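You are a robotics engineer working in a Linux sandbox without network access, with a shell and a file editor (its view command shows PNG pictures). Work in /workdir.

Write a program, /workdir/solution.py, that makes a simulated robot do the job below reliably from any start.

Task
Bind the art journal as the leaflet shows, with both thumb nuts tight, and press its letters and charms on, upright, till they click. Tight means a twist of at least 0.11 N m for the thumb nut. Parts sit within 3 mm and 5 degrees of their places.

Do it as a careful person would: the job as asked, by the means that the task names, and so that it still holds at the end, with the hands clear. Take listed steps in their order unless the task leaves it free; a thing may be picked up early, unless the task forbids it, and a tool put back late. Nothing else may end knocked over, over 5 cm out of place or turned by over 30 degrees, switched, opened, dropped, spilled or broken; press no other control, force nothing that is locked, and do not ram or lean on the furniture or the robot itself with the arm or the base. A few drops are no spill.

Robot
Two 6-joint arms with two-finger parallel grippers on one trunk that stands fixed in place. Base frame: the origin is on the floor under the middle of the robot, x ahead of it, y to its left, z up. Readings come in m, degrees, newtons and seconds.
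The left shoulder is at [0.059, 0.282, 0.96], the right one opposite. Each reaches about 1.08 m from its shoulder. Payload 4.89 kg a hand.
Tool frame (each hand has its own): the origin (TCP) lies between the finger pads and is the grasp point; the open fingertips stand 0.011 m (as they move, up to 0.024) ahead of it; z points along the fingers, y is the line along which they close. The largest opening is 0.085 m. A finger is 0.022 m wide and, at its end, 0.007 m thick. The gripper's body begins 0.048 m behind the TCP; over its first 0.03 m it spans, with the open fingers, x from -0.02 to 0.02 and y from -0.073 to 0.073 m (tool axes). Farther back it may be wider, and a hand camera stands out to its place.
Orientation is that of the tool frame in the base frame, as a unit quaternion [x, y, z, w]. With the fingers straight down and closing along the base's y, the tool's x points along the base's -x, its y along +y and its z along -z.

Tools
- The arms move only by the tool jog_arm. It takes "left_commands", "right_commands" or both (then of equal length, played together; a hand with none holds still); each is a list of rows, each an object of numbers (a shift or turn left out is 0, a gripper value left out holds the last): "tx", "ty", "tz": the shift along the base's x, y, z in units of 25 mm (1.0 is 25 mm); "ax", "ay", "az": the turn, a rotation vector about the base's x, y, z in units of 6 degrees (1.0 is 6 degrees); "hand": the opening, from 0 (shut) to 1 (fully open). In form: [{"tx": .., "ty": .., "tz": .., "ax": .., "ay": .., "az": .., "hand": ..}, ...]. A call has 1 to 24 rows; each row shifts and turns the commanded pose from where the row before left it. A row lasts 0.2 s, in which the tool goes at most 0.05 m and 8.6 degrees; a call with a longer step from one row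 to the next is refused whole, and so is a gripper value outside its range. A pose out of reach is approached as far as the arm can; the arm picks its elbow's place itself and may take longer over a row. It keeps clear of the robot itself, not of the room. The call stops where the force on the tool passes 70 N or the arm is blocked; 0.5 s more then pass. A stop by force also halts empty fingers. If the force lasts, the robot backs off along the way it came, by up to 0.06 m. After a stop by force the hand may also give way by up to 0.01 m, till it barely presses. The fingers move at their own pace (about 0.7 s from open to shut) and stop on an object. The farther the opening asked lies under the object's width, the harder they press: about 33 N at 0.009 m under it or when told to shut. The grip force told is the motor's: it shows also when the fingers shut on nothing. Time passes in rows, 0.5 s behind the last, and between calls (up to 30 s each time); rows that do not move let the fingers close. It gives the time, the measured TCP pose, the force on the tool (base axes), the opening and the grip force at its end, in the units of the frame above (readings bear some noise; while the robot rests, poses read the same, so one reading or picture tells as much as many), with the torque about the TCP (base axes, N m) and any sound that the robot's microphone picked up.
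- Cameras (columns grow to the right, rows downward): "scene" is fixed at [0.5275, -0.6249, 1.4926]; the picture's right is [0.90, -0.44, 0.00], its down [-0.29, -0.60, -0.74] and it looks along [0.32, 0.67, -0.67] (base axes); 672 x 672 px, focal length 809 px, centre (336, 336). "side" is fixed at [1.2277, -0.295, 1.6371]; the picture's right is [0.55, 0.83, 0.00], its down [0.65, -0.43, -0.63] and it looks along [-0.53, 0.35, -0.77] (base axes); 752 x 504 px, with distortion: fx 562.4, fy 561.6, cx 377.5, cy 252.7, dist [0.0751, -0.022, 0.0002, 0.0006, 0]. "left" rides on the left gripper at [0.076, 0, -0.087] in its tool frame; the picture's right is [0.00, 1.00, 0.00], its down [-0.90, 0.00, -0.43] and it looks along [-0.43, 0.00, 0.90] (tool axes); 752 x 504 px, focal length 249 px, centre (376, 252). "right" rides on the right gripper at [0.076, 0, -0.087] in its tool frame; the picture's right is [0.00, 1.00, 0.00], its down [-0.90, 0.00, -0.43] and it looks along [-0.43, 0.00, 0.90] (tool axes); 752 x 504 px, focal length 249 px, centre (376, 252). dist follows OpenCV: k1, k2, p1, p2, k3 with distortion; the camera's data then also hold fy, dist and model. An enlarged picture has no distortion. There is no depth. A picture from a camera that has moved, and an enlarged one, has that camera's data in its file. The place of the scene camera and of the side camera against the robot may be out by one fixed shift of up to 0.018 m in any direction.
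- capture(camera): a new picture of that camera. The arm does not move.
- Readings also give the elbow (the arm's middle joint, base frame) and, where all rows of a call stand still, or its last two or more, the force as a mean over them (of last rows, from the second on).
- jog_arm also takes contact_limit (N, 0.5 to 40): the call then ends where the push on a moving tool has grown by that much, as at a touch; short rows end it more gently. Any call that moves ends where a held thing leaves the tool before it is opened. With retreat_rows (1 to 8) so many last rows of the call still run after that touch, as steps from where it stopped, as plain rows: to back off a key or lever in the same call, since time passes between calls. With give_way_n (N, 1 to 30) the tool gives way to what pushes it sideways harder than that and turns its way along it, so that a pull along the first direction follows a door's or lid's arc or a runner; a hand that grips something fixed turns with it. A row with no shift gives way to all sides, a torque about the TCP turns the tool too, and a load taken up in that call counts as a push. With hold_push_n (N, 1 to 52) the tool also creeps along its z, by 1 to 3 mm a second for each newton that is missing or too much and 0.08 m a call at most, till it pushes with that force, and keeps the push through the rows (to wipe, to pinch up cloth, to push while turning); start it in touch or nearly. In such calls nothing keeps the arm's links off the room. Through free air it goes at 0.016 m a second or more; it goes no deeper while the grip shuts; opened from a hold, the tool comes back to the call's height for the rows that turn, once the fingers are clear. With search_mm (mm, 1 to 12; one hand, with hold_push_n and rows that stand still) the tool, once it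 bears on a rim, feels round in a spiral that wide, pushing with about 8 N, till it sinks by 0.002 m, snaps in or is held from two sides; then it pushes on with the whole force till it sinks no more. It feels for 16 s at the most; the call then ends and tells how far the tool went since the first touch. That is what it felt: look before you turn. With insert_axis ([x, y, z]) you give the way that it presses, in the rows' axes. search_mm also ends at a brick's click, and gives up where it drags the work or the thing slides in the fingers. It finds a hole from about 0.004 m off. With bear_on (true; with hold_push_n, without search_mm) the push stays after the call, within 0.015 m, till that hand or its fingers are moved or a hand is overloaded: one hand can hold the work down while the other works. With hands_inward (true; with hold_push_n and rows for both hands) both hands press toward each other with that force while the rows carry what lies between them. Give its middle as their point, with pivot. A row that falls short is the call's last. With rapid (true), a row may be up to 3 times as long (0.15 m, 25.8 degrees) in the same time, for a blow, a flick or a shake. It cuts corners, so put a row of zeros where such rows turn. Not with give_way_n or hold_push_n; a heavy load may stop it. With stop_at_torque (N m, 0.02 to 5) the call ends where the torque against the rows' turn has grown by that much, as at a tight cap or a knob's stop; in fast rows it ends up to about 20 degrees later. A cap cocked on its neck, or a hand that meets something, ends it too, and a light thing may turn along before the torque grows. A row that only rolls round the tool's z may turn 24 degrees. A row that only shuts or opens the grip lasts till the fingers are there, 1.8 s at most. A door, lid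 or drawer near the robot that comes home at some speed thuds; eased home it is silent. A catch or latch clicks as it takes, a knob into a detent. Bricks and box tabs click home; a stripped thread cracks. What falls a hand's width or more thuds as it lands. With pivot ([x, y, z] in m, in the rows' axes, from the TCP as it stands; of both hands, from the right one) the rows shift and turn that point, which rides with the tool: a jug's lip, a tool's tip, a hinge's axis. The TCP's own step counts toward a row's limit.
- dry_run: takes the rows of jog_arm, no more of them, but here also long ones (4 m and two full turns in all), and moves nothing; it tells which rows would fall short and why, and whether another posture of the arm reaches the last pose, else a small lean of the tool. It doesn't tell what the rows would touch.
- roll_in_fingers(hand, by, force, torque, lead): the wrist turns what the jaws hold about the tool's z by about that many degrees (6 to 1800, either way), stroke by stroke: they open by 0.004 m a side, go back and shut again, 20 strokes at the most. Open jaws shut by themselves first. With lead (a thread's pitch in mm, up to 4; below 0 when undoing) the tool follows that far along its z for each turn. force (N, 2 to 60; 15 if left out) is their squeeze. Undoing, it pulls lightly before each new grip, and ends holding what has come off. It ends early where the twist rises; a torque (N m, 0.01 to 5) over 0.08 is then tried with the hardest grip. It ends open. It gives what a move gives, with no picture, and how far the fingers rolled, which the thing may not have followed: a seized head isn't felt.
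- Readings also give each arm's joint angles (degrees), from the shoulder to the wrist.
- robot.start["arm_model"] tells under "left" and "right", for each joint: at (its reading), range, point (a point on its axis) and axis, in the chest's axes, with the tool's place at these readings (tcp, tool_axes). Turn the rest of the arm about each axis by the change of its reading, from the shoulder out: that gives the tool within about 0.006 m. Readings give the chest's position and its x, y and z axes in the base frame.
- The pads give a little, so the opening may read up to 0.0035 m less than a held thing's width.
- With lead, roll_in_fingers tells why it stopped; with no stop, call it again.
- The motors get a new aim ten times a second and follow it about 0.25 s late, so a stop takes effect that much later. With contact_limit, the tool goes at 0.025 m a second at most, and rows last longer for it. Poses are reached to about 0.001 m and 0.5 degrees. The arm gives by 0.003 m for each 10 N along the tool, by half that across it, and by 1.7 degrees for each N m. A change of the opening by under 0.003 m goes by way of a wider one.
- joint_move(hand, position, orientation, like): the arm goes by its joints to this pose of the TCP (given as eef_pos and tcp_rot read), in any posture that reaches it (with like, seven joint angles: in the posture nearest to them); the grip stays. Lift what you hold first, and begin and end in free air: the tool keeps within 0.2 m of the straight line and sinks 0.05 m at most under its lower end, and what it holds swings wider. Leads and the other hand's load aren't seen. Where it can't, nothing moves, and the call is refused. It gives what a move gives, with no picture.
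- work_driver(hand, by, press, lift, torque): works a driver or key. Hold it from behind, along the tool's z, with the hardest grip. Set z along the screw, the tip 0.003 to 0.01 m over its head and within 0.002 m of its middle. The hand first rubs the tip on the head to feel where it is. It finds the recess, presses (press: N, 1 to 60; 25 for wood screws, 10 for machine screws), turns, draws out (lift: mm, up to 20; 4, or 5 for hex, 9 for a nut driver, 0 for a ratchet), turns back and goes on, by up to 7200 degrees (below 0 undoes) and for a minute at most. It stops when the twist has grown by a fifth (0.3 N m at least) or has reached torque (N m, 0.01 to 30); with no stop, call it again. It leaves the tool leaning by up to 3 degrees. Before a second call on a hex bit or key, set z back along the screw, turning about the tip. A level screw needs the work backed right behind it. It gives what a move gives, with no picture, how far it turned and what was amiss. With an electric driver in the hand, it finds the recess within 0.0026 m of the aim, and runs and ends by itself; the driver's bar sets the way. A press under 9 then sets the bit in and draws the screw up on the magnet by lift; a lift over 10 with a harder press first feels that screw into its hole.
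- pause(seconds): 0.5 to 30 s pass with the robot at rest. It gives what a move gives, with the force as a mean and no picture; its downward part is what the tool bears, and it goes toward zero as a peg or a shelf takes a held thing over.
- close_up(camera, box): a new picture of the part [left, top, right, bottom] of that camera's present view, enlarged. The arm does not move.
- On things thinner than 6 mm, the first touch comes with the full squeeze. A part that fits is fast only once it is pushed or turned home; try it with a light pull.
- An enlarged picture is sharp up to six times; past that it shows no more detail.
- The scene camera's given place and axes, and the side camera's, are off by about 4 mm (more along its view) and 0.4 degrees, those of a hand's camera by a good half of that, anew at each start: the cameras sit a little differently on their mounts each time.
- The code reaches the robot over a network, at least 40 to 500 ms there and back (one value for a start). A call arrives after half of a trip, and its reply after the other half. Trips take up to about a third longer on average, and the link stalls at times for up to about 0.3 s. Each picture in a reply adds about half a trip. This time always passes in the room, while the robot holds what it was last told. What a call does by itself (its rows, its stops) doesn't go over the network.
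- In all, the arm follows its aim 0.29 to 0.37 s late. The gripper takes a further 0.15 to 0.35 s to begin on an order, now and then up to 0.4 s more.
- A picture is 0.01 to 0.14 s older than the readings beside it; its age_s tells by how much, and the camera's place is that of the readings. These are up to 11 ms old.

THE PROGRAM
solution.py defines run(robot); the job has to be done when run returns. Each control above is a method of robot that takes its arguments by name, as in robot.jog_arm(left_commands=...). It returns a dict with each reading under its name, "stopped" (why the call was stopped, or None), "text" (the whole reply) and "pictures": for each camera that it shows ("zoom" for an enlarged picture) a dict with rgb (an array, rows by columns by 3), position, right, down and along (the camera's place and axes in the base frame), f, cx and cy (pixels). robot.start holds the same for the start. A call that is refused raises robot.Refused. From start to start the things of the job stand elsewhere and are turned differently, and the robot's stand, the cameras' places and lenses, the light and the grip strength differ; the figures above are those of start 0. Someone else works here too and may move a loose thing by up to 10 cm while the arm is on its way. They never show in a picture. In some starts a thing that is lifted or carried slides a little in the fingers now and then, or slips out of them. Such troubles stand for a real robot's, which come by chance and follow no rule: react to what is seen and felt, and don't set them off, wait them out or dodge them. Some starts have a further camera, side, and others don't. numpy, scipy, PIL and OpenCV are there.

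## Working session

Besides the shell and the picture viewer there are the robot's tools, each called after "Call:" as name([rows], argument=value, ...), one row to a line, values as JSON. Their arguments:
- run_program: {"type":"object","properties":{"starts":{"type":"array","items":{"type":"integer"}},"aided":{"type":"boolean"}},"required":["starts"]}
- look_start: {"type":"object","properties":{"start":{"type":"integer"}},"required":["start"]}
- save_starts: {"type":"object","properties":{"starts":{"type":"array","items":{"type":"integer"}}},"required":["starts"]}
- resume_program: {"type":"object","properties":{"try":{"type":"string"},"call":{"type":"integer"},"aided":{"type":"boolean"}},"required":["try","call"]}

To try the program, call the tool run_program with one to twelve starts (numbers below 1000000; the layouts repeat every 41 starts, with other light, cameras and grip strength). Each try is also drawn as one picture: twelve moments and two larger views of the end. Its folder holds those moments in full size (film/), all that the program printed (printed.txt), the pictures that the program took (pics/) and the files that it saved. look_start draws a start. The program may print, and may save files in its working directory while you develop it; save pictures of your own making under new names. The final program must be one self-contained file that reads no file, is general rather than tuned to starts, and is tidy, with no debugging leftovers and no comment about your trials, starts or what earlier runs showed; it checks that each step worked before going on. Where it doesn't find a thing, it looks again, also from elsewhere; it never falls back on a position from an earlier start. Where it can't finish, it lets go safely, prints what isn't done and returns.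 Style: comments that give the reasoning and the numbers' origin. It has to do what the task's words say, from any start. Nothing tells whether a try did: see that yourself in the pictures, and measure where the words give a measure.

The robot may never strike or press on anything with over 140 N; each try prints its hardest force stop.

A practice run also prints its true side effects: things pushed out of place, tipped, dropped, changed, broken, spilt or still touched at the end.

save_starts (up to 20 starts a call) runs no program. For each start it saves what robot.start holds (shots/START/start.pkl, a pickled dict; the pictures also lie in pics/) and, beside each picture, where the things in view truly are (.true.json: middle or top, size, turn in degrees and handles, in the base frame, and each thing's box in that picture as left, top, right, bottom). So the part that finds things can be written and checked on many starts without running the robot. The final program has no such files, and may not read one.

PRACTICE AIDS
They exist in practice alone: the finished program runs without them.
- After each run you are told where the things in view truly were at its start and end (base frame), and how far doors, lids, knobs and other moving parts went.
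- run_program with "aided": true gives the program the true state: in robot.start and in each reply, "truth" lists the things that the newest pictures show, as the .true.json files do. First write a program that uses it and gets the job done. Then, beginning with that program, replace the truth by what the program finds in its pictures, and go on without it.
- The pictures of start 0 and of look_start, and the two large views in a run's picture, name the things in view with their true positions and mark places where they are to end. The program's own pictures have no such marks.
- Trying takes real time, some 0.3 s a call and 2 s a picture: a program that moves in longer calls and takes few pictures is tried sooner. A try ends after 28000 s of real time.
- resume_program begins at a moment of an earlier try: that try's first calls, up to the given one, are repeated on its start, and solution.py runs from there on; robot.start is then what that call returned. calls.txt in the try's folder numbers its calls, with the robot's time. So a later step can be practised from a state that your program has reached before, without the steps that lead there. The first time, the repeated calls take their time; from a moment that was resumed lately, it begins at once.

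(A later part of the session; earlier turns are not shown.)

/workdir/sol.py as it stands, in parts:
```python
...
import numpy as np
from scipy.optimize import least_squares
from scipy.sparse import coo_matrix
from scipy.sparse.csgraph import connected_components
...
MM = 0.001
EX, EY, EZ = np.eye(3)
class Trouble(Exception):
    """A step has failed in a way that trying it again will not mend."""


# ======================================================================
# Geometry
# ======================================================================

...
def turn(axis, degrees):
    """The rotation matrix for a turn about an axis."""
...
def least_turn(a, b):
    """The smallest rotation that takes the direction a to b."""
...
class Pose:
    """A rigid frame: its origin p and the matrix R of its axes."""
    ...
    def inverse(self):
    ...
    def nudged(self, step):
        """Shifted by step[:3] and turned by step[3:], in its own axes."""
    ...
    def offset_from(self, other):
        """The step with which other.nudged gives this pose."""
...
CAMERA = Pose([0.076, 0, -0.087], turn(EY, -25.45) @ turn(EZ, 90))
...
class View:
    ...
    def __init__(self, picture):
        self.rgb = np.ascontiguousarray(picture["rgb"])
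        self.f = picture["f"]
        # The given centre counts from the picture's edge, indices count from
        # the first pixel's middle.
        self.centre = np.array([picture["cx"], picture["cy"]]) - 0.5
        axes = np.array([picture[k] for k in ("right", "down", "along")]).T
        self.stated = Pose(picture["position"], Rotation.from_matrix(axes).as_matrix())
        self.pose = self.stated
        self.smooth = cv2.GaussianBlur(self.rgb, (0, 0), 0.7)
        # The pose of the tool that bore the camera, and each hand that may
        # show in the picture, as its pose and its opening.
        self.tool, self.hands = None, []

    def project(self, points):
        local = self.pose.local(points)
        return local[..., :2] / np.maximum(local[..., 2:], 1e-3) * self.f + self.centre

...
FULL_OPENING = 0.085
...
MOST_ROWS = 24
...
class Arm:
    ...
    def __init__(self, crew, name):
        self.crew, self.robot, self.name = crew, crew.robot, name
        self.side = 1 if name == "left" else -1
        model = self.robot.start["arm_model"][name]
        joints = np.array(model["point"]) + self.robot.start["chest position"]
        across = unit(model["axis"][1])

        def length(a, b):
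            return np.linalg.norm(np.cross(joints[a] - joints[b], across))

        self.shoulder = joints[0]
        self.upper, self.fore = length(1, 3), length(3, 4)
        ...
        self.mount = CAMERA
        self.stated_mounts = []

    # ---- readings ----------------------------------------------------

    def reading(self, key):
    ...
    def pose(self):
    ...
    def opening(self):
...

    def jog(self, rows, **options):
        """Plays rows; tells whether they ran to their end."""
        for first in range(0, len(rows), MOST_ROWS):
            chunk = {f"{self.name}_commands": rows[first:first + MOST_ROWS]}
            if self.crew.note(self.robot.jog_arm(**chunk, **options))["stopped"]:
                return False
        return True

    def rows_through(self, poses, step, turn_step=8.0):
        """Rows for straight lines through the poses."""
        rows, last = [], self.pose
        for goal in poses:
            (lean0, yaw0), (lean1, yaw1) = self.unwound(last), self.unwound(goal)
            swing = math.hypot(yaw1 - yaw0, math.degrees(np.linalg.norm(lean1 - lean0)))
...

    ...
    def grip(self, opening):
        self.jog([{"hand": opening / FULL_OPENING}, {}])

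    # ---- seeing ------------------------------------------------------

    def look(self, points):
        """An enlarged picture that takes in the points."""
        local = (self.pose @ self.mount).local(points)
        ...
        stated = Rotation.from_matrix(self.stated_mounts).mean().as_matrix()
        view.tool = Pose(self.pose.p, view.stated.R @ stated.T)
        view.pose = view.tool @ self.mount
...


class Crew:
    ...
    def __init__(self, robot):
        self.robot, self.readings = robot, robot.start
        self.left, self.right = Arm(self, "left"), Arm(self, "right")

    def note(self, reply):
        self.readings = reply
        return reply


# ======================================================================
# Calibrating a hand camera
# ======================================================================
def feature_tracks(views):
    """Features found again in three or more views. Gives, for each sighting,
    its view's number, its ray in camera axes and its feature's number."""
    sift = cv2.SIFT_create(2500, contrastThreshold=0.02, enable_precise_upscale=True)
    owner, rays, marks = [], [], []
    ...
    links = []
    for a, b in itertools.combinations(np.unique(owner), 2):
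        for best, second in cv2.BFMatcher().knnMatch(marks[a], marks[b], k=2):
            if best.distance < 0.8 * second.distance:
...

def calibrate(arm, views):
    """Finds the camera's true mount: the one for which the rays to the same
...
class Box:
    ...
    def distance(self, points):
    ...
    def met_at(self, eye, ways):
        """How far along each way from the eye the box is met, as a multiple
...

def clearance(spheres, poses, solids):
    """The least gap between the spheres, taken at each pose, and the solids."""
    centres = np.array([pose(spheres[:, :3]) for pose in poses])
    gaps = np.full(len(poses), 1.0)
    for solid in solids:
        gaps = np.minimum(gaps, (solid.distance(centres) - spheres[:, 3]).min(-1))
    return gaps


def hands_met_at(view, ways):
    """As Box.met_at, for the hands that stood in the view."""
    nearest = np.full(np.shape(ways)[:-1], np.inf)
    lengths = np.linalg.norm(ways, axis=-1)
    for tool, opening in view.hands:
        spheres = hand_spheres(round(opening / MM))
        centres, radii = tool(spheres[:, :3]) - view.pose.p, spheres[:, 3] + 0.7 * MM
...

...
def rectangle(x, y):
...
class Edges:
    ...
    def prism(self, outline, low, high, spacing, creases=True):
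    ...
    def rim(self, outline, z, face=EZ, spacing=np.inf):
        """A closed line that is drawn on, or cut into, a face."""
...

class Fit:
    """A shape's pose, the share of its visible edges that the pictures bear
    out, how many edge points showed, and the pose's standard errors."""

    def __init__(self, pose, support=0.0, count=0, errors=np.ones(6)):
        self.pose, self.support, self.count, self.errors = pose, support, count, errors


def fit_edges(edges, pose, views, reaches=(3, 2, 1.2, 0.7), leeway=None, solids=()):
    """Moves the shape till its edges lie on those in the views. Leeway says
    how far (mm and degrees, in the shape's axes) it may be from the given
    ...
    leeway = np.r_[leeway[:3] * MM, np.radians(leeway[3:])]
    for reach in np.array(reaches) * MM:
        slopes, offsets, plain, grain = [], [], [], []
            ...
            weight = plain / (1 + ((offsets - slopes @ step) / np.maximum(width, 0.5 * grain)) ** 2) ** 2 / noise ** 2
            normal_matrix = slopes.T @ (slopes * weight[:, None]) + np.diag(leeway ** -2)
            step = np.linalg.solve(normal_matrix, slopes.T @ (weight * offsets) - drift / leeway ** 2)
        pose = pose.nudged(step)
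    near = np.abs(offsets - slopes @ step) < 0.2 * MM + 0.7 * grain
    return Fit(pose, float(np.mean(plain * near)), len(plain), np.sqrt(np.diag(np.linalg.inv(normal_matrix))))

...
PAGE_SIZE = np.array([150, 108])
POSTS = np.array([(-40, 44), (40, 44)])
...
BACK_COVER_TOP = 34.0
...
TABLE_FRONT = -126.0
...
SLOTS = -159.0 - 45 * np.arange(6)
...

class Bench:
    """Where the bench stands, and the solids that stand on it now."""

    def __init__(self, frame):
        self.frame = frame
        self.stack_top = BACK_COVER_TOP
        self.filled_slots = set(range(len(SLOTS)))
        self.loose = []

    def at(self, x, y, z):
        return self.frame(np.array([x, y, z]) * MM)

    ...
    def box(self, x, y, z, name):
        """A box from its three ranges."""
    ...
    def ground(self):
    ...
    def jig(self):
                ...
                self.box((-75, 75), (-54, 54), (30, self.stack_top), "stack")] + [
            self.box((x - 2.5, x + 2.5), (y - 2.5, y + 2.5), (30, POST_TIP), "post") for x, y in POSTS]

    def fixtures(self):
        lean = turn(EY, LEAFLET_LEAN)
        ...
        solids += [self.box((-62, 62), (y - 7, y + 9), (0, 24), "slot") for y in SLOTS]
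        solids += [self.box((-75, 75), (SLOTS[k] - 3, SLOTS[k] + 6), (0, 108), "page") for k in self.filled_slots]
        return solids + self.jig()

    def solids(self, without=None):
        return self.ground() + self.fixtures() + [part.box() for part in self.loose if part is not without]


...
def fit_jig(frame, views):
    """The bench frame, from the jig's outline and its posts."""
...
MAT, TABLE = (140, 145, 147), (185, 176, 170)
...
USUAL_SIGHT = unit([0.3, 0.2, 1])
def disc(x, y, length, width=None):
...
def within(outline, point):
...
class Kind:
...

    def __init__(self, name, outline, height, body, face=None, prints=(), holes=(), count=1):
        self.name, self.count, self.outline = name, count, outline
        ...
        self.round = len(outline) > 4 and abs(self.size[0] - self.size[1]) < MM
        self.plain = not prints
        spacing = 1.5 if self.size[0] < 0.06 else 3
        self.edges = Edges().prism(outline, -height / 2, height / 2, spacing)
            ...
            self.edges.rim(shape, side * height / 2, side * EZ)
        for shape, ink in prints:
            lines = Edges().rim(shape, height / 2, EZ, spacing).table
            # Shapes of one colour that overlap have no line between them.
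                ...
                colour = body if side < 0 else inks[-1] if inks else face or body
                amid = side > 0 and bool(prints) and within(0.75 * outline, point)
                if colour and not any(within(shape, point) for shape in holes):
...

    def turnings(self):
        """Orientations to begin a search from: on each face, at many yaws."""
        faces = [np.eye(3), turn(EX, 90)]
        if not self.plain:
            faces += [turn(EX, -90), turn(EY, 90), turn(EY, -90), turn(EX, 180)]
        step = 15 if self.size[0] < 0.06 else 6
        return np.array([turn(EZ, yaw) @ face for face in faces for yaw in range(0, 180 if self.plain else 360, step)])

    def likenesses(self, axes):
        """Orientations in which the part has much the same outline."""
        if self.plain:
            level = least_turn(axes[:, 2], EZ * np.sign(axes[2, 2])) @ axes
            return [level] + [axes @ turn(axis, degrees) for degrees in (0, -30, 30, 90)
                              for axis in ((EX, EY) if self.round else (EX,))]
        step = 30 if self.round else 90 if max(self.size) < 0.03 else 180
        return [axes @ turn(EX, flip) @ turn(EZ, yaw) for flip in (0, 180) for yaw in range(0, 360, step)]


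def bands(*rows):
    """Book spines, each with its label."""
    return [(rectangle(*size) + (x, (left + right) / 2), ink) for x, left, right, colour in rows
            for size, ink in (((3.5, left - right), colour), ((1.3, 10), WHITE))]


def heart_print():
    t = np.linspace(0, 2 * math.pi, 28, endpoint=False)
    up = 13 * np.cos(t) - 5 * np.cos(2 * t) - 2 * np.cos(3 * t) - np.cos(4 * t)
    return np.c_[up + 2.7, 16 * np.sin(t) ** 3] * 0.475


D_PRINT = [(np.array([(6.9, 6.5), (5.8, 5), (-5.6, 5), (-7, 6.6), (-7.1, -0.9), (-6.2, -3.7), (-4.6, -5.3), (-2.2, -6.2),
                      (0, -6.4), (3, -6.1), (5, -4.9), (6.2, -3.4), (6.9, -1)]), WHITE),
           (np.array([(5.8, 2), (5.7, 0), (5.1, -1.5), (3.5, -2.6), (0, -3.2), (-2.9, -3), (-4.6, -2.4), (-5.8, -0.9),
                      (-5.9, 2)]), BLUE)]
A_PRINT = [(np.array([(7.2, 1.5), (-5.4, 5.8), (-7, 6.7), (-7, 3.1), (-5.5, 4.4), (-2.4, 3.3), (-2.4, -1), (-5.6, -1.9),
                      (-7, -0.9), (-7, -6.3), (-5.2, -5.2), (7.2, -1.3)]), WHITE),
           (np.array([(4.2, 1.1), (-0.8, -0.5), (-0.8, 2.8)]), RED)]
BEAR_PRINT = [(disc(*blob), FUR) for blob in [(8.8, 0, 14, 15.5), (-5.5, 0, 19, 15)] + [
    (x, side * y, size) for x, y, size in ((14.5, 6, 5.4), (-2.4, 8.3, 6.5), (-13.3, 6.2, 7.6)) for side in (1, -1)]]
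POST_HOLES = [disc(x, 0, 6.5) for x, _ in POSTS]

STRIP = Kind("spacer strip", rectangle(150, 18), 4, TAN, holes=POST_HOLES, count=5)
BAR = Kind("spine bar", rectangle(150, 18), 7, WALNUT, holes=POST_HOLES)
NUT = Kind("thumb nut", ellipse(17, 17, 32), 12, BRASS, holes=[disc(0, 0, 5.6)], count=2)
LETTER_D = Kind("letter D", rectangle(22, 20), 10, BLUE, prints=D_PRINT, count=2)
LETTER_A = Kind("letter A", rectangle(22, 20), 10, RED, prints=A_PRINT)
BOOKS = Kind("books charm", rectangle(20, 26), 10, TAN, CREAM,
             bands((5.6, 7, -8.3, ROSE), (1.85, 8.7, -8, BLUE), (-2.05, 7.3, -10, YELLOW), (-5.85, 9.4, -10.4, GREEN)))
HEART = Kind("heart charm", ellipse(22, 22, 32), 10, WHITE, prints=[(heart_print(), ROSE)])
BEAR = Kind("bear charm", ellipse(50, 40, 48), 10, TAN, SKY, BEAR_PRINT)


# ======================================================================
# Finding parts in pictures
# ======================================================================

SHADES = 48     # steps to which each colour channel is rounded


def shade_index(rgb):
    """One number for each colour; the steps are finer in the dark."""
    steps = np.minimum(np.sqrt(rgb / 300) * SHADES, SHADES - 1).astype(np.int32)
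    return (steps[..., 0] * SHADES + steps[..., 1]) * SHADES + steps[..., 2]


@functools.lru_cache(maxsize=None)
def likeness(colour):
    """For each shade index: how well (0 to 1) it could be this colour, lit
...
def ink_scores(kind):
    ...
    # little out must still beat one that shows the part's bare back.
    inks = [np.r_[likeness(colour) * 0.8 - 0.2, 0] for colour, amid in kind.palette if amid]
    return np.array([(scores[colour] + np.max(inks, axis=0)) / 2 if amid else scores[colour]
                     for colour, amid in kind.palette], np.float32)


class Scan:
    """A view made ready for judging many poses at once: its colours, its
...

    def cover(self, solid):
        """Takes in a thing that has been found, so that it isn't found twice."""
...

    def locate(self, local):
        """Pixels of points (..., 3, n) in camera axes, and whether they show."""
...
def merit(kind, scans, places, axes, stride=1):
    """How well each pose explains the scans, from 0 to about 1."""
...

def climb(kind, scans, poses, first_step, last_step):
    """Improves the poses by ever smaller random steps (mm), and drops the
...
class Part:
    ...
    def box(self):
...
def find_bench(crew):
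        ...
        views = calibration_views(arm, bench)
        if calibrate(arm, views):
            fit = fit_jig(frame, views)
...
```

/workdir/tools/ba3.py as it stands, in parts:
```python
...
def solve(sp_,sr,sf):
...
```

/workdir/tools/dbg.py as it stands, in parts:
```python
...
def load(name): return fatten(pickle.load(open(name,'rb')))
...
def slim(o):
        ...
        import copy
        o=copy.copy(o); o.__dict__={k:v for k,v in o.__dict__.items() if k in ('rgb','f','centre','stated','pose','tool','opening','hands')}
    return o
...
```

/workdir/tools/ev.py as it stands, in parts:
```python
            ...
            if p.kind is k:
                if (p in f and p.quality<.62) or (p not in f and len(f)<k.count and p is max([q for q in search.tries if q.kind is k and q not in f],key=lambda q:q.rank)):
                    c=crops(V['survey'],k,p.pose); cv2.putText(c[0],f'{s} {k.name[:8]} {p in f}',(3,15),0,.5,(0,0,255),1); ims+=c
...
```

```bash
cd /workdir; python3 - <<'E'
def edit(p,*pairs):
    s=open(p).read()
    for a,b in pairs:
        if isinstance(a,tuple):
            i=s.index(a[0]); j=s.index(a[1],i) if a[1] else len(s); s=s[:i]+b+s[j:]
        else:
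            assert a in s,(p,a); s=s.replace(a,b)
    open(p,'w').write(s)
open('/workdir/tools/ed.py','w').write('''def edit(p,*pairs):
    p='/workdir/'+p; s=open(p).read()
    for a,b in pairs:
        if isinstance(a,tuple):
            i=s.index(a[0]); j=s.index(a[1],i) if a[1] else len(s); s=s[:i]+b+s[j:]
        else:
            assert a in s,(p,a); s=s.replace(a,b)
    open(p,'w').write(s)
''')
edit('src/10_core.py',
('''    """A step has failed in a way that trying it again will not mend."""
''','''    """A step has failed in a way that trying it again will not mend."""


class Mishap(Exception):
    """A try has gone wrong; after a new look it can be made again."""
'''),
(("        # The pose of the tool that bore","    def project"),'''        # The arm that bore the camera, its tool's pose, and each hand that
        # may show in the picture, as its pose and its opening.
        self.arm, self.tool, self.hands = None, None, []

'''))
edit('src/20_arm.py',
("        self.stated_mounts = []\n","        self.stated_mounts = []\n        # The part in the fingers, with its pose in the tool frame.\n        self.load = None\n"),
(('    def jog(self','    def rows_through'),'''    def jog(self, rows, **options):
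        """Plays rows; tells whether they ran to their end."""
        for first in range(0, len(rows), MOST_ROWS):
            chunk = {f"{self.name}_commands": rows[first:first + MOST_ROWS]}
            stopped = self.crew.note(self.robot.jog_arm(**chunk, **options))["stopped"]
            if self.load and (self.opening < 0.8 * MM or "left the tool" in (stopped or "")):
                load, self.load = self.load, None
                raise Mishap(f"the {load.kind.name} slipped out of the fingers", (self.pose @ load.pose).p)
            if stopped:
                return False
        return True

'''),
('''        self.jog([{"hand": opening / FULL_OPENING}, {}])
''','''        self.jog([{"hand": opening / FULL_OPENING}, {}])

    def release(self, opening):
        self.load = None
        self.grip(opening)
'''),
("        view.tool = Pose(self.pose.p,","        view.arm, view.tool = self, Pose(self.pose.p,"),
('''        self.left, self.right = Arm''','''        self.sounds = []
        self.left, self.right = Arm'''),
('''        self.readings = reply
''','''        self.readings = reply
        self.sounds.append(str(reply.get("heard", "")))
'''))
edit('src/30_calib.py',
("# Calibrating a hand camera","# Calibrating the hand cameras"),
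('''    for a, b in itertools.combinations(np.unique(owner), 2):
''','''    # Views that look at places far apart share nothing.
    targets = [view.pose([0, 0, 0.3]) for view in views]
    for a, b in itertools.combinations(np.unique(owner), 2):
        if np.linalg.norm(targets[a] - targets[b]) > 0.27:
            continue
'''),
("SIFT_create(2500,","SIFT_create(1800,"),
(('def calibrate(',None),'''def calibrate(views):
    """Finds the cameras' true mounts: those for which the rays to the same
    features, seen from differently turned poses, meet. Tells whether the
    pictures were enough for it."""
    owner, rays, feature = feature_tracks(views)
    arms = list(dict.fromkeys(view.arm for view in views))
    if min(sum(views[k].arm is arm for k in owner) for arm in arms) < 100:
        return False
    # A mount is stated to be off by some 2 mm and a quarter of a degree, and
    # each view's position reading by 0.15 mm.
    spread = np.r_[([3 * MM] * 3 + [math.radians(0.3)] * 3) * len(arms), [0.15 * MM] * 3 * len(views)]
    weight = np.ones(len(owner))
    gather = coo_matrix((weight, (feature, np.arange(len(owner))))).tocsr()

    def mounts(step):
        return {arm: arm.mount.nudged(step[6 * k:6 * k + 6]) for k, arm in enumerate(arms)}

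    def misses(step):
        """How far (mm) each ray passes its feature's best point."""
        mount = mounts(step)
        poses = [view.tool @ mount[view.arm] for view in views]
        origins = (np.array([pose.p for pose in poses]) + step[6 * len(arms):].reshape(-1, 3))[owner, :, None]
        along = np.einsum("nij,nj->ni", np.array([pose.R for pose in poses])[owner], rays)
        across = np.eye(3) - along[:, :, None] * along[:, None, :]
        weighted = across * weight[:, None, None]
        points = np.linalg.solve((gather @ weighted.reshape(-1, 9)).reshape(-1, 3, 3),
                                 (gather @ (weighted @ origins)[..., 0])[..., None])
        return (across @ (points[feature] - origins))[..., 0] / MM

    step = np.zeros(len(spread))
    for scale in (2.0, 1.0, 0.5, 0.3, 0.2, 0.15, 0.15, 0.15):
        now = misses(step)
        weight = 1 / (1 + (now ** 2).sum(1) / scale ** 2)
        now, trust = misses(step), np.sqrt(weight)[:, None] / 0.2
        slopes = np.array([((misses(step + 0.01 * nudge) - now) * trust).ravel() / 0.01 for nudge in np.diag(spread)])
        step -= spread * np.linalg.solve(slopes @ slopes.T + np.eye(len(step)), slopes @ (now * trust).ravel() + step / spread)
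    if np.median(np.linalg.norm(misses(step), axis=1)) > 0.4:
        return False
    for arm, mount in mounts(step).items():
        arm.mount = mount
    for view in views:
        view.pose = view.tool @ view.arm.mount
    return True
'''))
edit('src/10_core.py',("from scipy.optimize import least_squares\n",""))
edit('src/35_shapes.py',
("leeway=None, solids=()):","leeway=None, solids=(), frame=Pose()):"),
(('    """Moves the shape till its edges','    for reach in np.array'),'''    """Moves the shape till its edges lie on those in the views; the solids
    may hide some of it. Leeway says how far (mm and degrees) it may be from
    the given pose, along and about the axes of a frame that rides on it."""
    start = pose
    leeway = np.array((10, 10, 10, 20, 20, 20) if leeway is None else leeway, float)
    in_frame = np.block([[frame.R.T, frame.R.T @ np.cross(np.eye(3), frame.p).T], [np.zeros((3, 3)), frame.R.T]])
    prior = in_frame.T @ np.diag(np.r_[leeway[:3] * MM, np.radians(leeway[3:])] ** -2) @ in_frame
'''),
("+ np.diag(leeway ** -2)","+ prior"),("drift / leeway ** 2","prior @ drift"),
(('class Fit:','def fit_edges'),'''class Fit:
    """A shape's pose, the share of its visible edges that the pictures bear
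    out, and how many edge points showed."""

    def __init__(self, pose, support=0.0, count=0):
        self.pose, self.support, self.count = pose, support, count


'''),
(", len(plain), np.sqrt(np.diag(np.linalg.inv(normal_matrix))))",", len(plain))"),
(('def clearance(','def hands_met_at'),'''def clearance(spheres, poses, solids):
    """The least gap, up to 0.03 m, between the spheres, taken at each pose,
    and the solids."""
    centres = np.array([pose(spheres[:, :3]) for pose in poses])
    middles = centres.mean(0)
    spread = np.linalg.norm(centres - middles, axis=-1).max(0) + spheres[:, 3]
    gaps = np.full(len(poses), 0.03)
    for solid in solids:
        near = solid.distance(middles) < spread + 0.03
        if near.any():
            gaps = np.minimum(gaps, (solid.distance(centres[:, near]) - spheres[near, 3]).min(-1))
    return gaps


'''))
edit('src/40_bench.py',
(('class Bench:','    def at('),'''class Bench:
    """Where the bench stands, and the solids that stand on it now."""

    def __init__(self, frame):
        self.frame = frame
        self.stack_top = BACK_COVER_TOP     # the face of the last sheet bound
        self.on_top = []                    # boxes of what lies on that face
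        self.loose = []                     # parts yet to be fitted
        self.rack_unseen = True

'''),
('''for x, y in POSTS]

''','''for x, y in POSTS] + self.on_top

'''),
('''        solids += [self.box((-75, 75), (SLOTS[k] - 3, SLOTS[k] + 6), (0, 108), "page") for k in self.filled_slots]
''','''        if self.rack_unseen:
            solids += [self.box((-75, 75), (y - 3, y + 6), (0, 108), "sheet") for y in SLOTS]
'''),
('''[part.box() for part in self.loose if part is not without]
''','''[box for part in self.loose if part is not without for box in part.boxes()]

    def spots(self):
        """Points at which a part's middle may be: just over some surface."""
        ranges = np.arange(TABLE_FRONT, 170, 5), np.arange(-450, 600, 5), np.arange(-6, 96, 6)
        spots = self.frame(np.stack(np.meshgrid(*ranges), -1).reshape(-1, 3) * MM)
        gaps = {solid: solid.distance(spots) for solid in self.ground() + self.fixtures()}
        bearing = [gaps[solid] for solid in gaps if solid.name in ("table", "mat", "stack")]
        return spots[(np.min(list(gaps.values()), axis=0) > MM) & (np.min(bearing, axis=0) < 22 * MM)]
'''))
edit('src/45_kinds.py',
("        self.plain = not prints\n","        self.plain, self.long = not prints, self.size[0] > 0.06\n        self.relief = []      # boxes, in its frame, of what stands on its face\n"),
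("spacing = 1.5 if self.size[0] < 0.06 else 3","spacing = 3 if self.long else 1.5"),
(('    def turnings(','def bands('),'''    def turnings(self):
        """Orientations to begin a search from: on each face, at many yaws."""
        if self.long:
            return np.array([turn(EZ, yaw) @ turn(EX, roll) for roll in (0, 45, 90, -45) for yaw in range(0, 180, 6)])
        faces = [turn(EX, 0), turn(EX, 90)]
        if not self.plain:
            faces += [turn(EX, -90), turn(EY, 90), turn(EY, -90), turn(EX, 180)]
        return np.array([turn(EZ, yaw) @ face for face in faces for yaw in range(0, 180 if self.plain else 360, 15)])

    def lookalikes(self, pose):
        """Poses in which the part has much the same outline."""
        if not self.plain:
            step = 30 if self.round else 90 if max(self.size) < 0.03 else 180
            return [pose @ Pose(R=turn(EX, flip) @ turn(EZ, yaw)) for flip in (0, 180) for yaw in range(0, 360, step)]
        poses = [Pose(pose.p, least_turn(pose.R[:, 2], EZ * np.sign(pose.R[2, 2])) @ pose.R)]
        poses += [pose @ Pose(R=turn(axis, degrees)) for degrees in (0, -30, 30, 90) for axis in (EX, EY)[:1 + self.round]]
        return poses + [pose @ Pose(EX * shift * MM) for shift in range(-80, 81, 4) if self.long]

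    def spheres(self):
        """Its body as spheres (x, y, z, radius), for keeping it clear of things."""
        points = np.vstack([self.probes, self.edges.table[::2, :3]])
        return np.c_[points, np.full(len(points), 0.2 * MM)]


class Sheet(Kind):
    """A page or the front cover, with holes along its spine. What it bears on
    its face is given as boxes (x, y, length, width), all 4 mm high."""

    def __init__(self, name, colour, height, paper, relief, overlap):
        super().__init__(name, rectangle(*PAGE_SIZE), height, colour, prints=[(paper, None)],
                         holes=[disc(*post, 6.5) for post in POSTS], lined=False)
        for x, y, *size in relief:
            self.edges.prism(rectangle(*size) + (x, y), height / 2, height / 2 + 4, 4, creases=False)
            self.relief.append(Box(Pose(np.array([x, y, height / 2 + 2]) * MM), np.r_[size, 4] * MM, name))
        self.edge_share = len(self.edges.facing(USUAL_SIGHT)[0]) / len(self.edges.table)
        self.overlap = overlap * MM     # how far the fingers reach onto it

    def turnings(self):
        return np.array([turn(EZ, yaw) @ turn(EX, roll) for yaw in range(-30, 31, 10) for roll in range(0, 360, 15)])

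    def lookalikes(self, pose):
        return [pose @ Pose(R=turn(EX, flip) @ turn(EZ, yaw)) for flip in (0, 180) for yaw in (0, 180)]


'''),
("holes=(), count=1):","holes=(), count=1, lined=True):"),
("        for shape, ink in prints:\n","        for shape, ink in prints if lined else ():\n"),
("bool(prints) and within(0.75","lined and bool(prints) and within(0.75"),
('''BEAR_PRINT)
''','''BEAR_PRINT)

# The cover's studs, in the order in which the leaflet fills them.
ORNAMENTS = [(LETTER_D, -50, 10), (LETTER_A, -50, -12), (LETTER_D, -50, -34), (BOOKS, 54, -31), (HEART, 54, 8), (BEAR, 4, -12)]
# The pages in the leaflet's order. The fingers reach well onto a page's
# picture panel, but stay short of the cover's studs.
PAGES = [Sheet(f"{name} page", colour, 2, rectangle(124, 78) + (0, -7), [(0, -7, 124, 78)], 27) for name, colour in (
    ("pink", (228, 165, 175)), ("yellow", (230, 200, 105)), ("green", (150, 195, 140)),
    ("blue", (130, 175, 218)), ("purple", (185, 155, 215)))]
COVER = Sheet("front cover", (70, 68, 74), 4, rectangle(142, 82) + (0, -9), [(x, y, 8, 8) for _, x, y in ORNAMENTS], 16)
# The cover's black outline hardly shows, but its white paper does.
COVER.edges.rim(rectangle(142, 82) + (0, -9), 2, spacing=3)
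SHEETS = PAGES + [COVER]
# Those with colours of their own come first, as what is found hides the rest.
SMALL_KINDS = [LETTER_D, LETTER_A, HEART, BAR, STRIP, BEAR, BOOKS, NUT]
'''))
edit('src/48_finder.py',
(("    inks = [np.r_[likeness","class Scan"),'''    inks = [np.r_[likeness(colour) * 0.8 - 0.2, 0] for colour, amid in kind.palette if amid]
    return np.array([(scores[colour] + np.max(inks, axis=0)) / 2 if amid else scores[colour]
                     for colour, amid in kind.palette], np.float32)


'''),
(('def climb(',None),'''def climb(kind, scans, poses, first_step, last_step, freedom=np.ones(6), frame=Pose()):
    """Improves the poses by ever smaller random steps (mm), and drops the
    worst on the way. Gives the rest, the best first. Freedom scales the steps
    along and about the axes of a frame that rides on the part."""
    random, tries = np.random.default_rng(0), 32
    places, axes = np.array([pose.p for pose in poses]), np.array([pose.R for pose in poses])
    scores = merit(kind, scans, places, axes)
    # A turn about each axis is sized by how far it moves the part's edges.
    levers = np.sqrt((kind.size ** 2).sum() - kind.size ** 2 @ frame.R ** 2) / 3
    for size in np.geomspace(first_step, last_step, 10) * MM:
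        kept = np.argsort(-scores)[:min(24, max(4, round(0.85 * len(scores))))]
        places, axes, scores = places[kept], axes[kept], scores[kept]
        steps = random.normal(size=(len(places) * tries, 6)) * size * freedom / np.r_[1, 1, 1, levers]
        steps *= random.random(steps.shape) < 0.6
        turns = Rotation.from_rotvec(steps[:, 3:] @ frame.R.T).as_matrix()
        shifts = steps[:, :3] @ frame.R.T + frame.p - turns @ frame.p
        old_axes = np.repeat(axes, tries, 0)
        new_places, new_axes = np.repeat(places, tries, 0) + (old_axes @ shifts[..., None])[..., 0], old_axes @ turns
        new = merit(kind, scans, new_places, new_axes)
        best = new.reshape(-1, tries).argmax(1) + tries * np.arange(len(places))
        better = new[best] > scores
        places[better], axes[better], scores[better] = new_places[best[better]], new_axes[best[better]], new[best[better]]
    return [Pose(places[k], axes[k]) for k in np.argsort(-scores)[:4]]


class Part:
    """A part and its pose. Support and merit say how well the pictures bore
    that pose out, rank how it compares with other poses in those pictures."""

    def __init__(self, kind, pose, support=1.0, merit=1.0, rank=0.0):
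        self.kind, self.pose = kind, pose
        self.support, self.merit, self.rank = support, merit, rank

    @property
    def sure(self):
        return self.support > 0.45 and self.merit > 0.2 and self.support + self.merit > 0.9

    def boxes(self):
        return [Box(self.pose, self.kind.size, self.kind.name)] + [
            Box(self.pose @ box.pose, 2 * box.half, box.name) for box in self.kind.relief]


def measure(kind, pose, scans, solids, leeway=None, frame=Pose()):
    """The part with its pose refined on the edges."""
    fit = fit_edges(kind.edges, pose, [scan.view for scan in scans], (2, 1.3, 0.9, 0.7), leeway, solids, frame)
    value = merit(kind, scans, fit.pose.p[None], fit.pose.R[None])[0]
    lines = fit.count / (len(scans) * kind.edge_share * len(kind.edges.table))
    return Part(kind, fit.pose, fit.support, value, value + (fit.support - 0.35) * lines)


def settle(kind, scans, poses, solids):
    """The best part that can be made of some rough poses."""
    poses = climb(kind, scans, poses, 4, 1)[:2]
    # The outline alone fits in several ways; the print or the holes decide.
    poses = climb(kind, scans, [alike for pose in poses for alike in kind.lookalikes(pose)], 2, 0.4)
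    part = max((measure(kind, pose, scans, solids) for pose in poses), key=lambda part: part.rank)
    if kind.plain and part.pose.tilt > 90:
        part.pose = part.pose @ Pose(R=turn(EX, 180))
    # A slight tilt is hard to tell, and most parts lie level.
    if part.pose.tilt < 12:
        level = measure(kind, Pose(part.pose.p, turn(EZ, part.pose.yaw)), scans, solids, (5, 5, 5, 0.01, 0.01, 10))
        if level.support > part.support - 0.05:
            return level
    return part


def showing(scans, points, most=4):
    """The scans in which most of the points show, the sharpest first."""
    points = np.reshape(points, (-1, 3))
    shares = [scan.locate(scan.view.pose.local(points).T)[2].mean() for scan in scans]
    return [scan for share, scan in sorted(zip(shares, scans), key=lambda pair: np.linalg.norm(
        pair[1].view.pose.p - points.mean(0)) / (0.5 + pair[0])) if share > 0.3][:most]


def likely_places(kind, scans, spots):
    """The spots round which the pictures hold the kind's colours in about the
    right shares, the likeliest first."""
    facing = np.maximum(kind.normals @ USUAL_SIGHT, 0) * kind.areas
    colours = sorted({colour for colour, _ in kind.palette})
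    shares = np.bincount([colours.index(kind.palette[ink][0]) for ink in kind.inks], facing) / kind.area
    # Only colours that stand out from the ground say anything.
    marks = [np.r_[np.maximum(likeness(colour) - likeness(MAT), 0), 0].astype(np.float32) for colour in colours]
    telling = np.sqrt(shares) * [mark.max() ** 4 for mark in marks]
    total, seen = np.zeros(len(spots)), np.zeros(len(spots))
    for scan in scans:
        local = scan.view.pose.local(spots)
        v, u, shows = scan.locate(local.T)
        if shows.any():
            size = (max(1, round(0.4 * kind.size[:2].min() * scan.view.f / np.median(local[shows, 2]))),) * 2
            found = np.array([cv2.blur(mark[scan.shades[::2, ::2]], size)[v[shows] // 2, u[shows] // 2] for mark in marks])
            total[shows] += telling @ np.minimum(found / (0.7 * shares[:, None] + 1e-6), 1) / telling.sum()
            seen += shows
    likely = total / (seen + 0.5)
    order = np.argsort(-likely)
    return spots[order[likely[order] > 0.25]]


def best_starts(kind, scans, spots):
    """Rough poses near the best that the spots give: one for each orientation."""
    turnings = kind.turnings()
    places, axes = np.repeat(spots, len(turnings), 0), np.tile(turnings, (len(spots), 1, 1))
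    order = np.argsort(-merit(kind, scans, places, axes, stride=3))
    order = order[np.linalg.norm(places[order] - places[order[0]], axis=1) < max(12 * MM, kind.size[1] / 2)]
    return [Pose(places[k], axes[k]) for k in order[np.sort(np.unique(order % len(turnings), return_index=True)[1])][:20]]


def search(kind, scans, spots, solids, wanted):
    """Finds up to so many parts of the kind at the spots."""
    found, misses = [], 0
    while len(found) < wanted and misses < 5:
        spots = likely_places(kind, scans, spots)
        if not len(spots):
            break
        # The likeliest spot is somewhere on the part; its middle is near.
        near = spots[np.linalg.norm(spots - spots[0], axis=1) < 0.55 * kind.size.max()]
        near = near[::max(1, len(near) // 120)] if kind.long else near[:40]
        starts = best_starts(kind, showing(scans, spots[0]), near)
        part = settle(kind, showing(scans, starts[0](kind.probes)) or scans[:4], starts, solids)
        search.tries.append(part)
        if part.sure:
            found.append(part)
            for scan in scans:
                scan.cover(part)
        else:
            misses += 1
            spots = spots[np.min([np.linalg.norm(spots - bad, axis=1) for bad in (spots[0], starts[0].p)], axis=0)
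                          > 0.1 * kind.size.max() + 10 * MM]
    return found


search.tries = []
'''),
(("    def cover(self","    def locate("),'''    def cover(self, part):
        """Blanks out a part that has been found, so that it isn't found twice."""
        self.depth[np.isfinite(part.boxes()[0].met_at(self.view.pose.p, self.ways))] = 0

'''))
edit('src/50_motion.py',("        if calibrate(arm, views):","        if calibrate(views):"))
edit('tools/ev.py',("p.quality","p.support"))
edit('tools/dbg.py',("'hands')}","'hands','who')}"),("        o=copy.copy(o);","        o=copy.copy(o); o.who=getattr(o.arm,'name',None) if hasattr(o,'arm') else None;"))
E
python3 tools/build.py; python3 tools/ev.py 0 1 2 3 4 5 6 7 8 9 10 11  21 > /tmp/o.txt; cat /tmp/o.txt
cat > /tmp/c.py <<'E'
import sys,time; sys.path[:0]=['/workdir','/workdir/tools']
from sol import *; from dbg import *
class A: pass
for s in (11,8,9,5,4,6,0):
    V=load(f'/workdir/runs/014_start{s}/V.pkl'); f=np.r_[[1000]*3,[57.3]*3]
    L,R=A(),A(); t=time.time()
    for a,vs in ((L,V['cal']+V['survey']),(R,V['rcal']+V['rack'])):
        for v in vs: v.arm=a
        a.m0=vs[0].tool.inverse()@vs[0].pose; a.mount=a.m0 if a is L else CAMERA
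        for v in vs: v.pose=v.tool@a.mount
    ok=calibrate(V['cal']+V['survey']+V['rcal']+V['rack']); print(s,ok,L.mount.offset_from(L.m0)*f,R.mount.offset_from(R.m0)*f,*[(fit_jig(V['frame'],vs).pose.p-V['K'])*1000 for vs in (V['cal'],V['rcal'])],round(time.time()-t,1))
E
python3 /tmp/c.py
```

```text
0 scan 1.0 
   err [ 0.3   0.06 -0.35] [0.22 0.27 0.33] frame [ 0.02 -0.3  -0.43] 5.6s
1 scan 0.9
   [bear charm m0.60 s0.48 e99.0 t0/0]
   [thumb nut m0.50 s0.66 e2.4 t8/0] 
   err [ 0.41 -0.02 -0.25] [0.33 0.17 1.14] frame [ 0.27 -0.19  0.09] 6.2s
2 scan 0.9
   [thumb nut m0.69 s0.83 e1.3 t7/0] 
   err [ 0.4   0.05 -0.31] [0.22 0.29 0.42] frame [ 0.27  0.02 -0.23] 5.5s
3 scan 0.9
   [bear charm m0.55 s0.58 e99.0 t0/0] 
   err [ 0.14 -0.41 -0.54] [0.46 0.34 0.48] frame [-0.04 -0.55 -0.68] 6.2s
4 scan 0.9 
   err [ 0.5   0.05 -1.06] [0.23 0.22 0.27] frame [ 0.28 -0.19 -0.77] 5.8s
5 scan 0.9
   [spacer strip m0.55 s0.86 e7.3 t83/36]
   [thumb nut m0.36 s0.63 e1.7 t57/0] 
   err [ 0.87  0.24 -1.12] [0.18 0.55 0.53] frame [ 0.26 -0.05 -0.67] 6.1s
6 scan 0.9
   [bear charm m0.62 s0.58 e99.0 t0/0]
   [thumb nut m0.57 s0.78 e2.6 t0/0] 
   err [ 0.8   0.54 -0.76] [0.3  0.19 0.61] frame [ 0.31 -0.04 -0.11] 5.9s
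7 scan 0.9 
   err [ 0.73  0.29 -0.5 ] [0.14 0.11 0.33] frame [ 0.33 -0.1  -0.57] 6.0s
8 scan 0.9 
   err [-1.05  0.18  0.95] [0.45 0.21 0.95] frame [-0.53  0.11  0.29] 5.6s
9 scan 0.9
   [books charm m0.47 s0.56 e99.0 t37/0] 
   err [ 1.09 -0.2  -0.85] [0.24 0.27 0.5 ] frame [ 0.41 -0.55 -0.78] 5.7s
10 scan 0.9
   [bear charm m0.62 s0.47 e99.0 t0/0] 
   err [-0.04  0.45  0.38] [0.2  0.21 0.56] frame [-0.02  0.43  0.33] 6.1s
11 scan 1.0
   [spine bar m0.48 s0.73 e3.2 t89/90]
   [spacer strip m0.58 s0.72 e13.7 t69/0]
   [spacer strip m0.76 s0.55 e2.9 t0/0]
   [thumb nut m0.62 s0.62 e2.2 t0/0] 
   err [0.6  0.03 0.53] [0.81 0.39 1.5 ] frame [ 0.41 -0.28 -0.92] 6.5s
21 scan 0.9 MISSING spacer strip
   [spacer strip X m0.27 s0.31 e75.5 t26/0]
   [spacer strip X m0.61 s0.00 e81.2 t12/0]
   [spacer strip X m0.13 s0.36 e10.7 t61/0]
   [spacer strip X m0.28 s0.31 e75.7 t28/0]
   [spacer strip X m0.38 s0.31 e32.3 t42/4] MISSING books charm
   [books charm X m0.34 s0.18 e99.0 t97/0]
   [books charm X m0.18 s0.14 e99.0 t115/0]
   [books charm X m0.25 s0.45 e99.0 t167/0]
   [books charm X m0.19 s0.19 e99.0 t150/0]
   [books charm X m0.17 s0.26 e99.0 t119/0] 
   err [ 0.74 -0.18 -0.53] [0.36 0.29 0.49] frame [ 0.3  -0.28 -0.11] 7.8s
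11 True [ 0.11 -0.17 -1.74 -0.   -0.05  0.07] [ 0.14  0.1  -1.16  0.02  0.01  0.03] [-0.13 -0.08 -0.4 ] [-0.31 -0.19 -0.08] 4.5
8 True [ 0.09  0.08  1.95 -0.   -0.02 -0.02] [-0.1   0.22 -0.63  0.02  0.01  0.02] [ 0.15 -0.1  -0.33] [-0.2  -0.32  0.  ] 5.0
9 True [ 0.2  -0.14 -1.68 -0.   -0.02  0.04] [-0.41 -0.02 -0.88  0.02  0.02 -0.01] [-0.02 -0.17 -0.09] [-0.09 -0.12  0.61] 5.6
5 True [ 0.13 -0.4  -1.11 -0.03 -0.03 -0.08] [ 0.35 -0.16 -0.01  0.01 -0.04 -0.01] [-0.09  0.06 -0.1 ] [-0.06  0.05 -0.22] 5.0
4 True [-0.16  0.16 -0.94  0.05  0.02 -0.02] [-0.06 -0.33  0.19 -0.02  0.02  0.05] [ 0.01 -0.18 -0.55] [-0.01 -0.49  0.11] 3.8
6 True [ 0.21 -0.2  -1.19  0.04 -0.04 -0.03] [-0.03  0.15 -1.83  0.02 -0.01 -0.05] [-0.22  0.21  0.13] [-0.12  0.24  0.32] 3.7
0 True [-0.26  0.04 -1.05  0.01  0.02 -0.  ] [-0.02 -0.05 -0.78  0.01  0.02 -0.08] [-0.31 -0.32 -0.06] [-0.35 -0.32  0.26] 4.1
```

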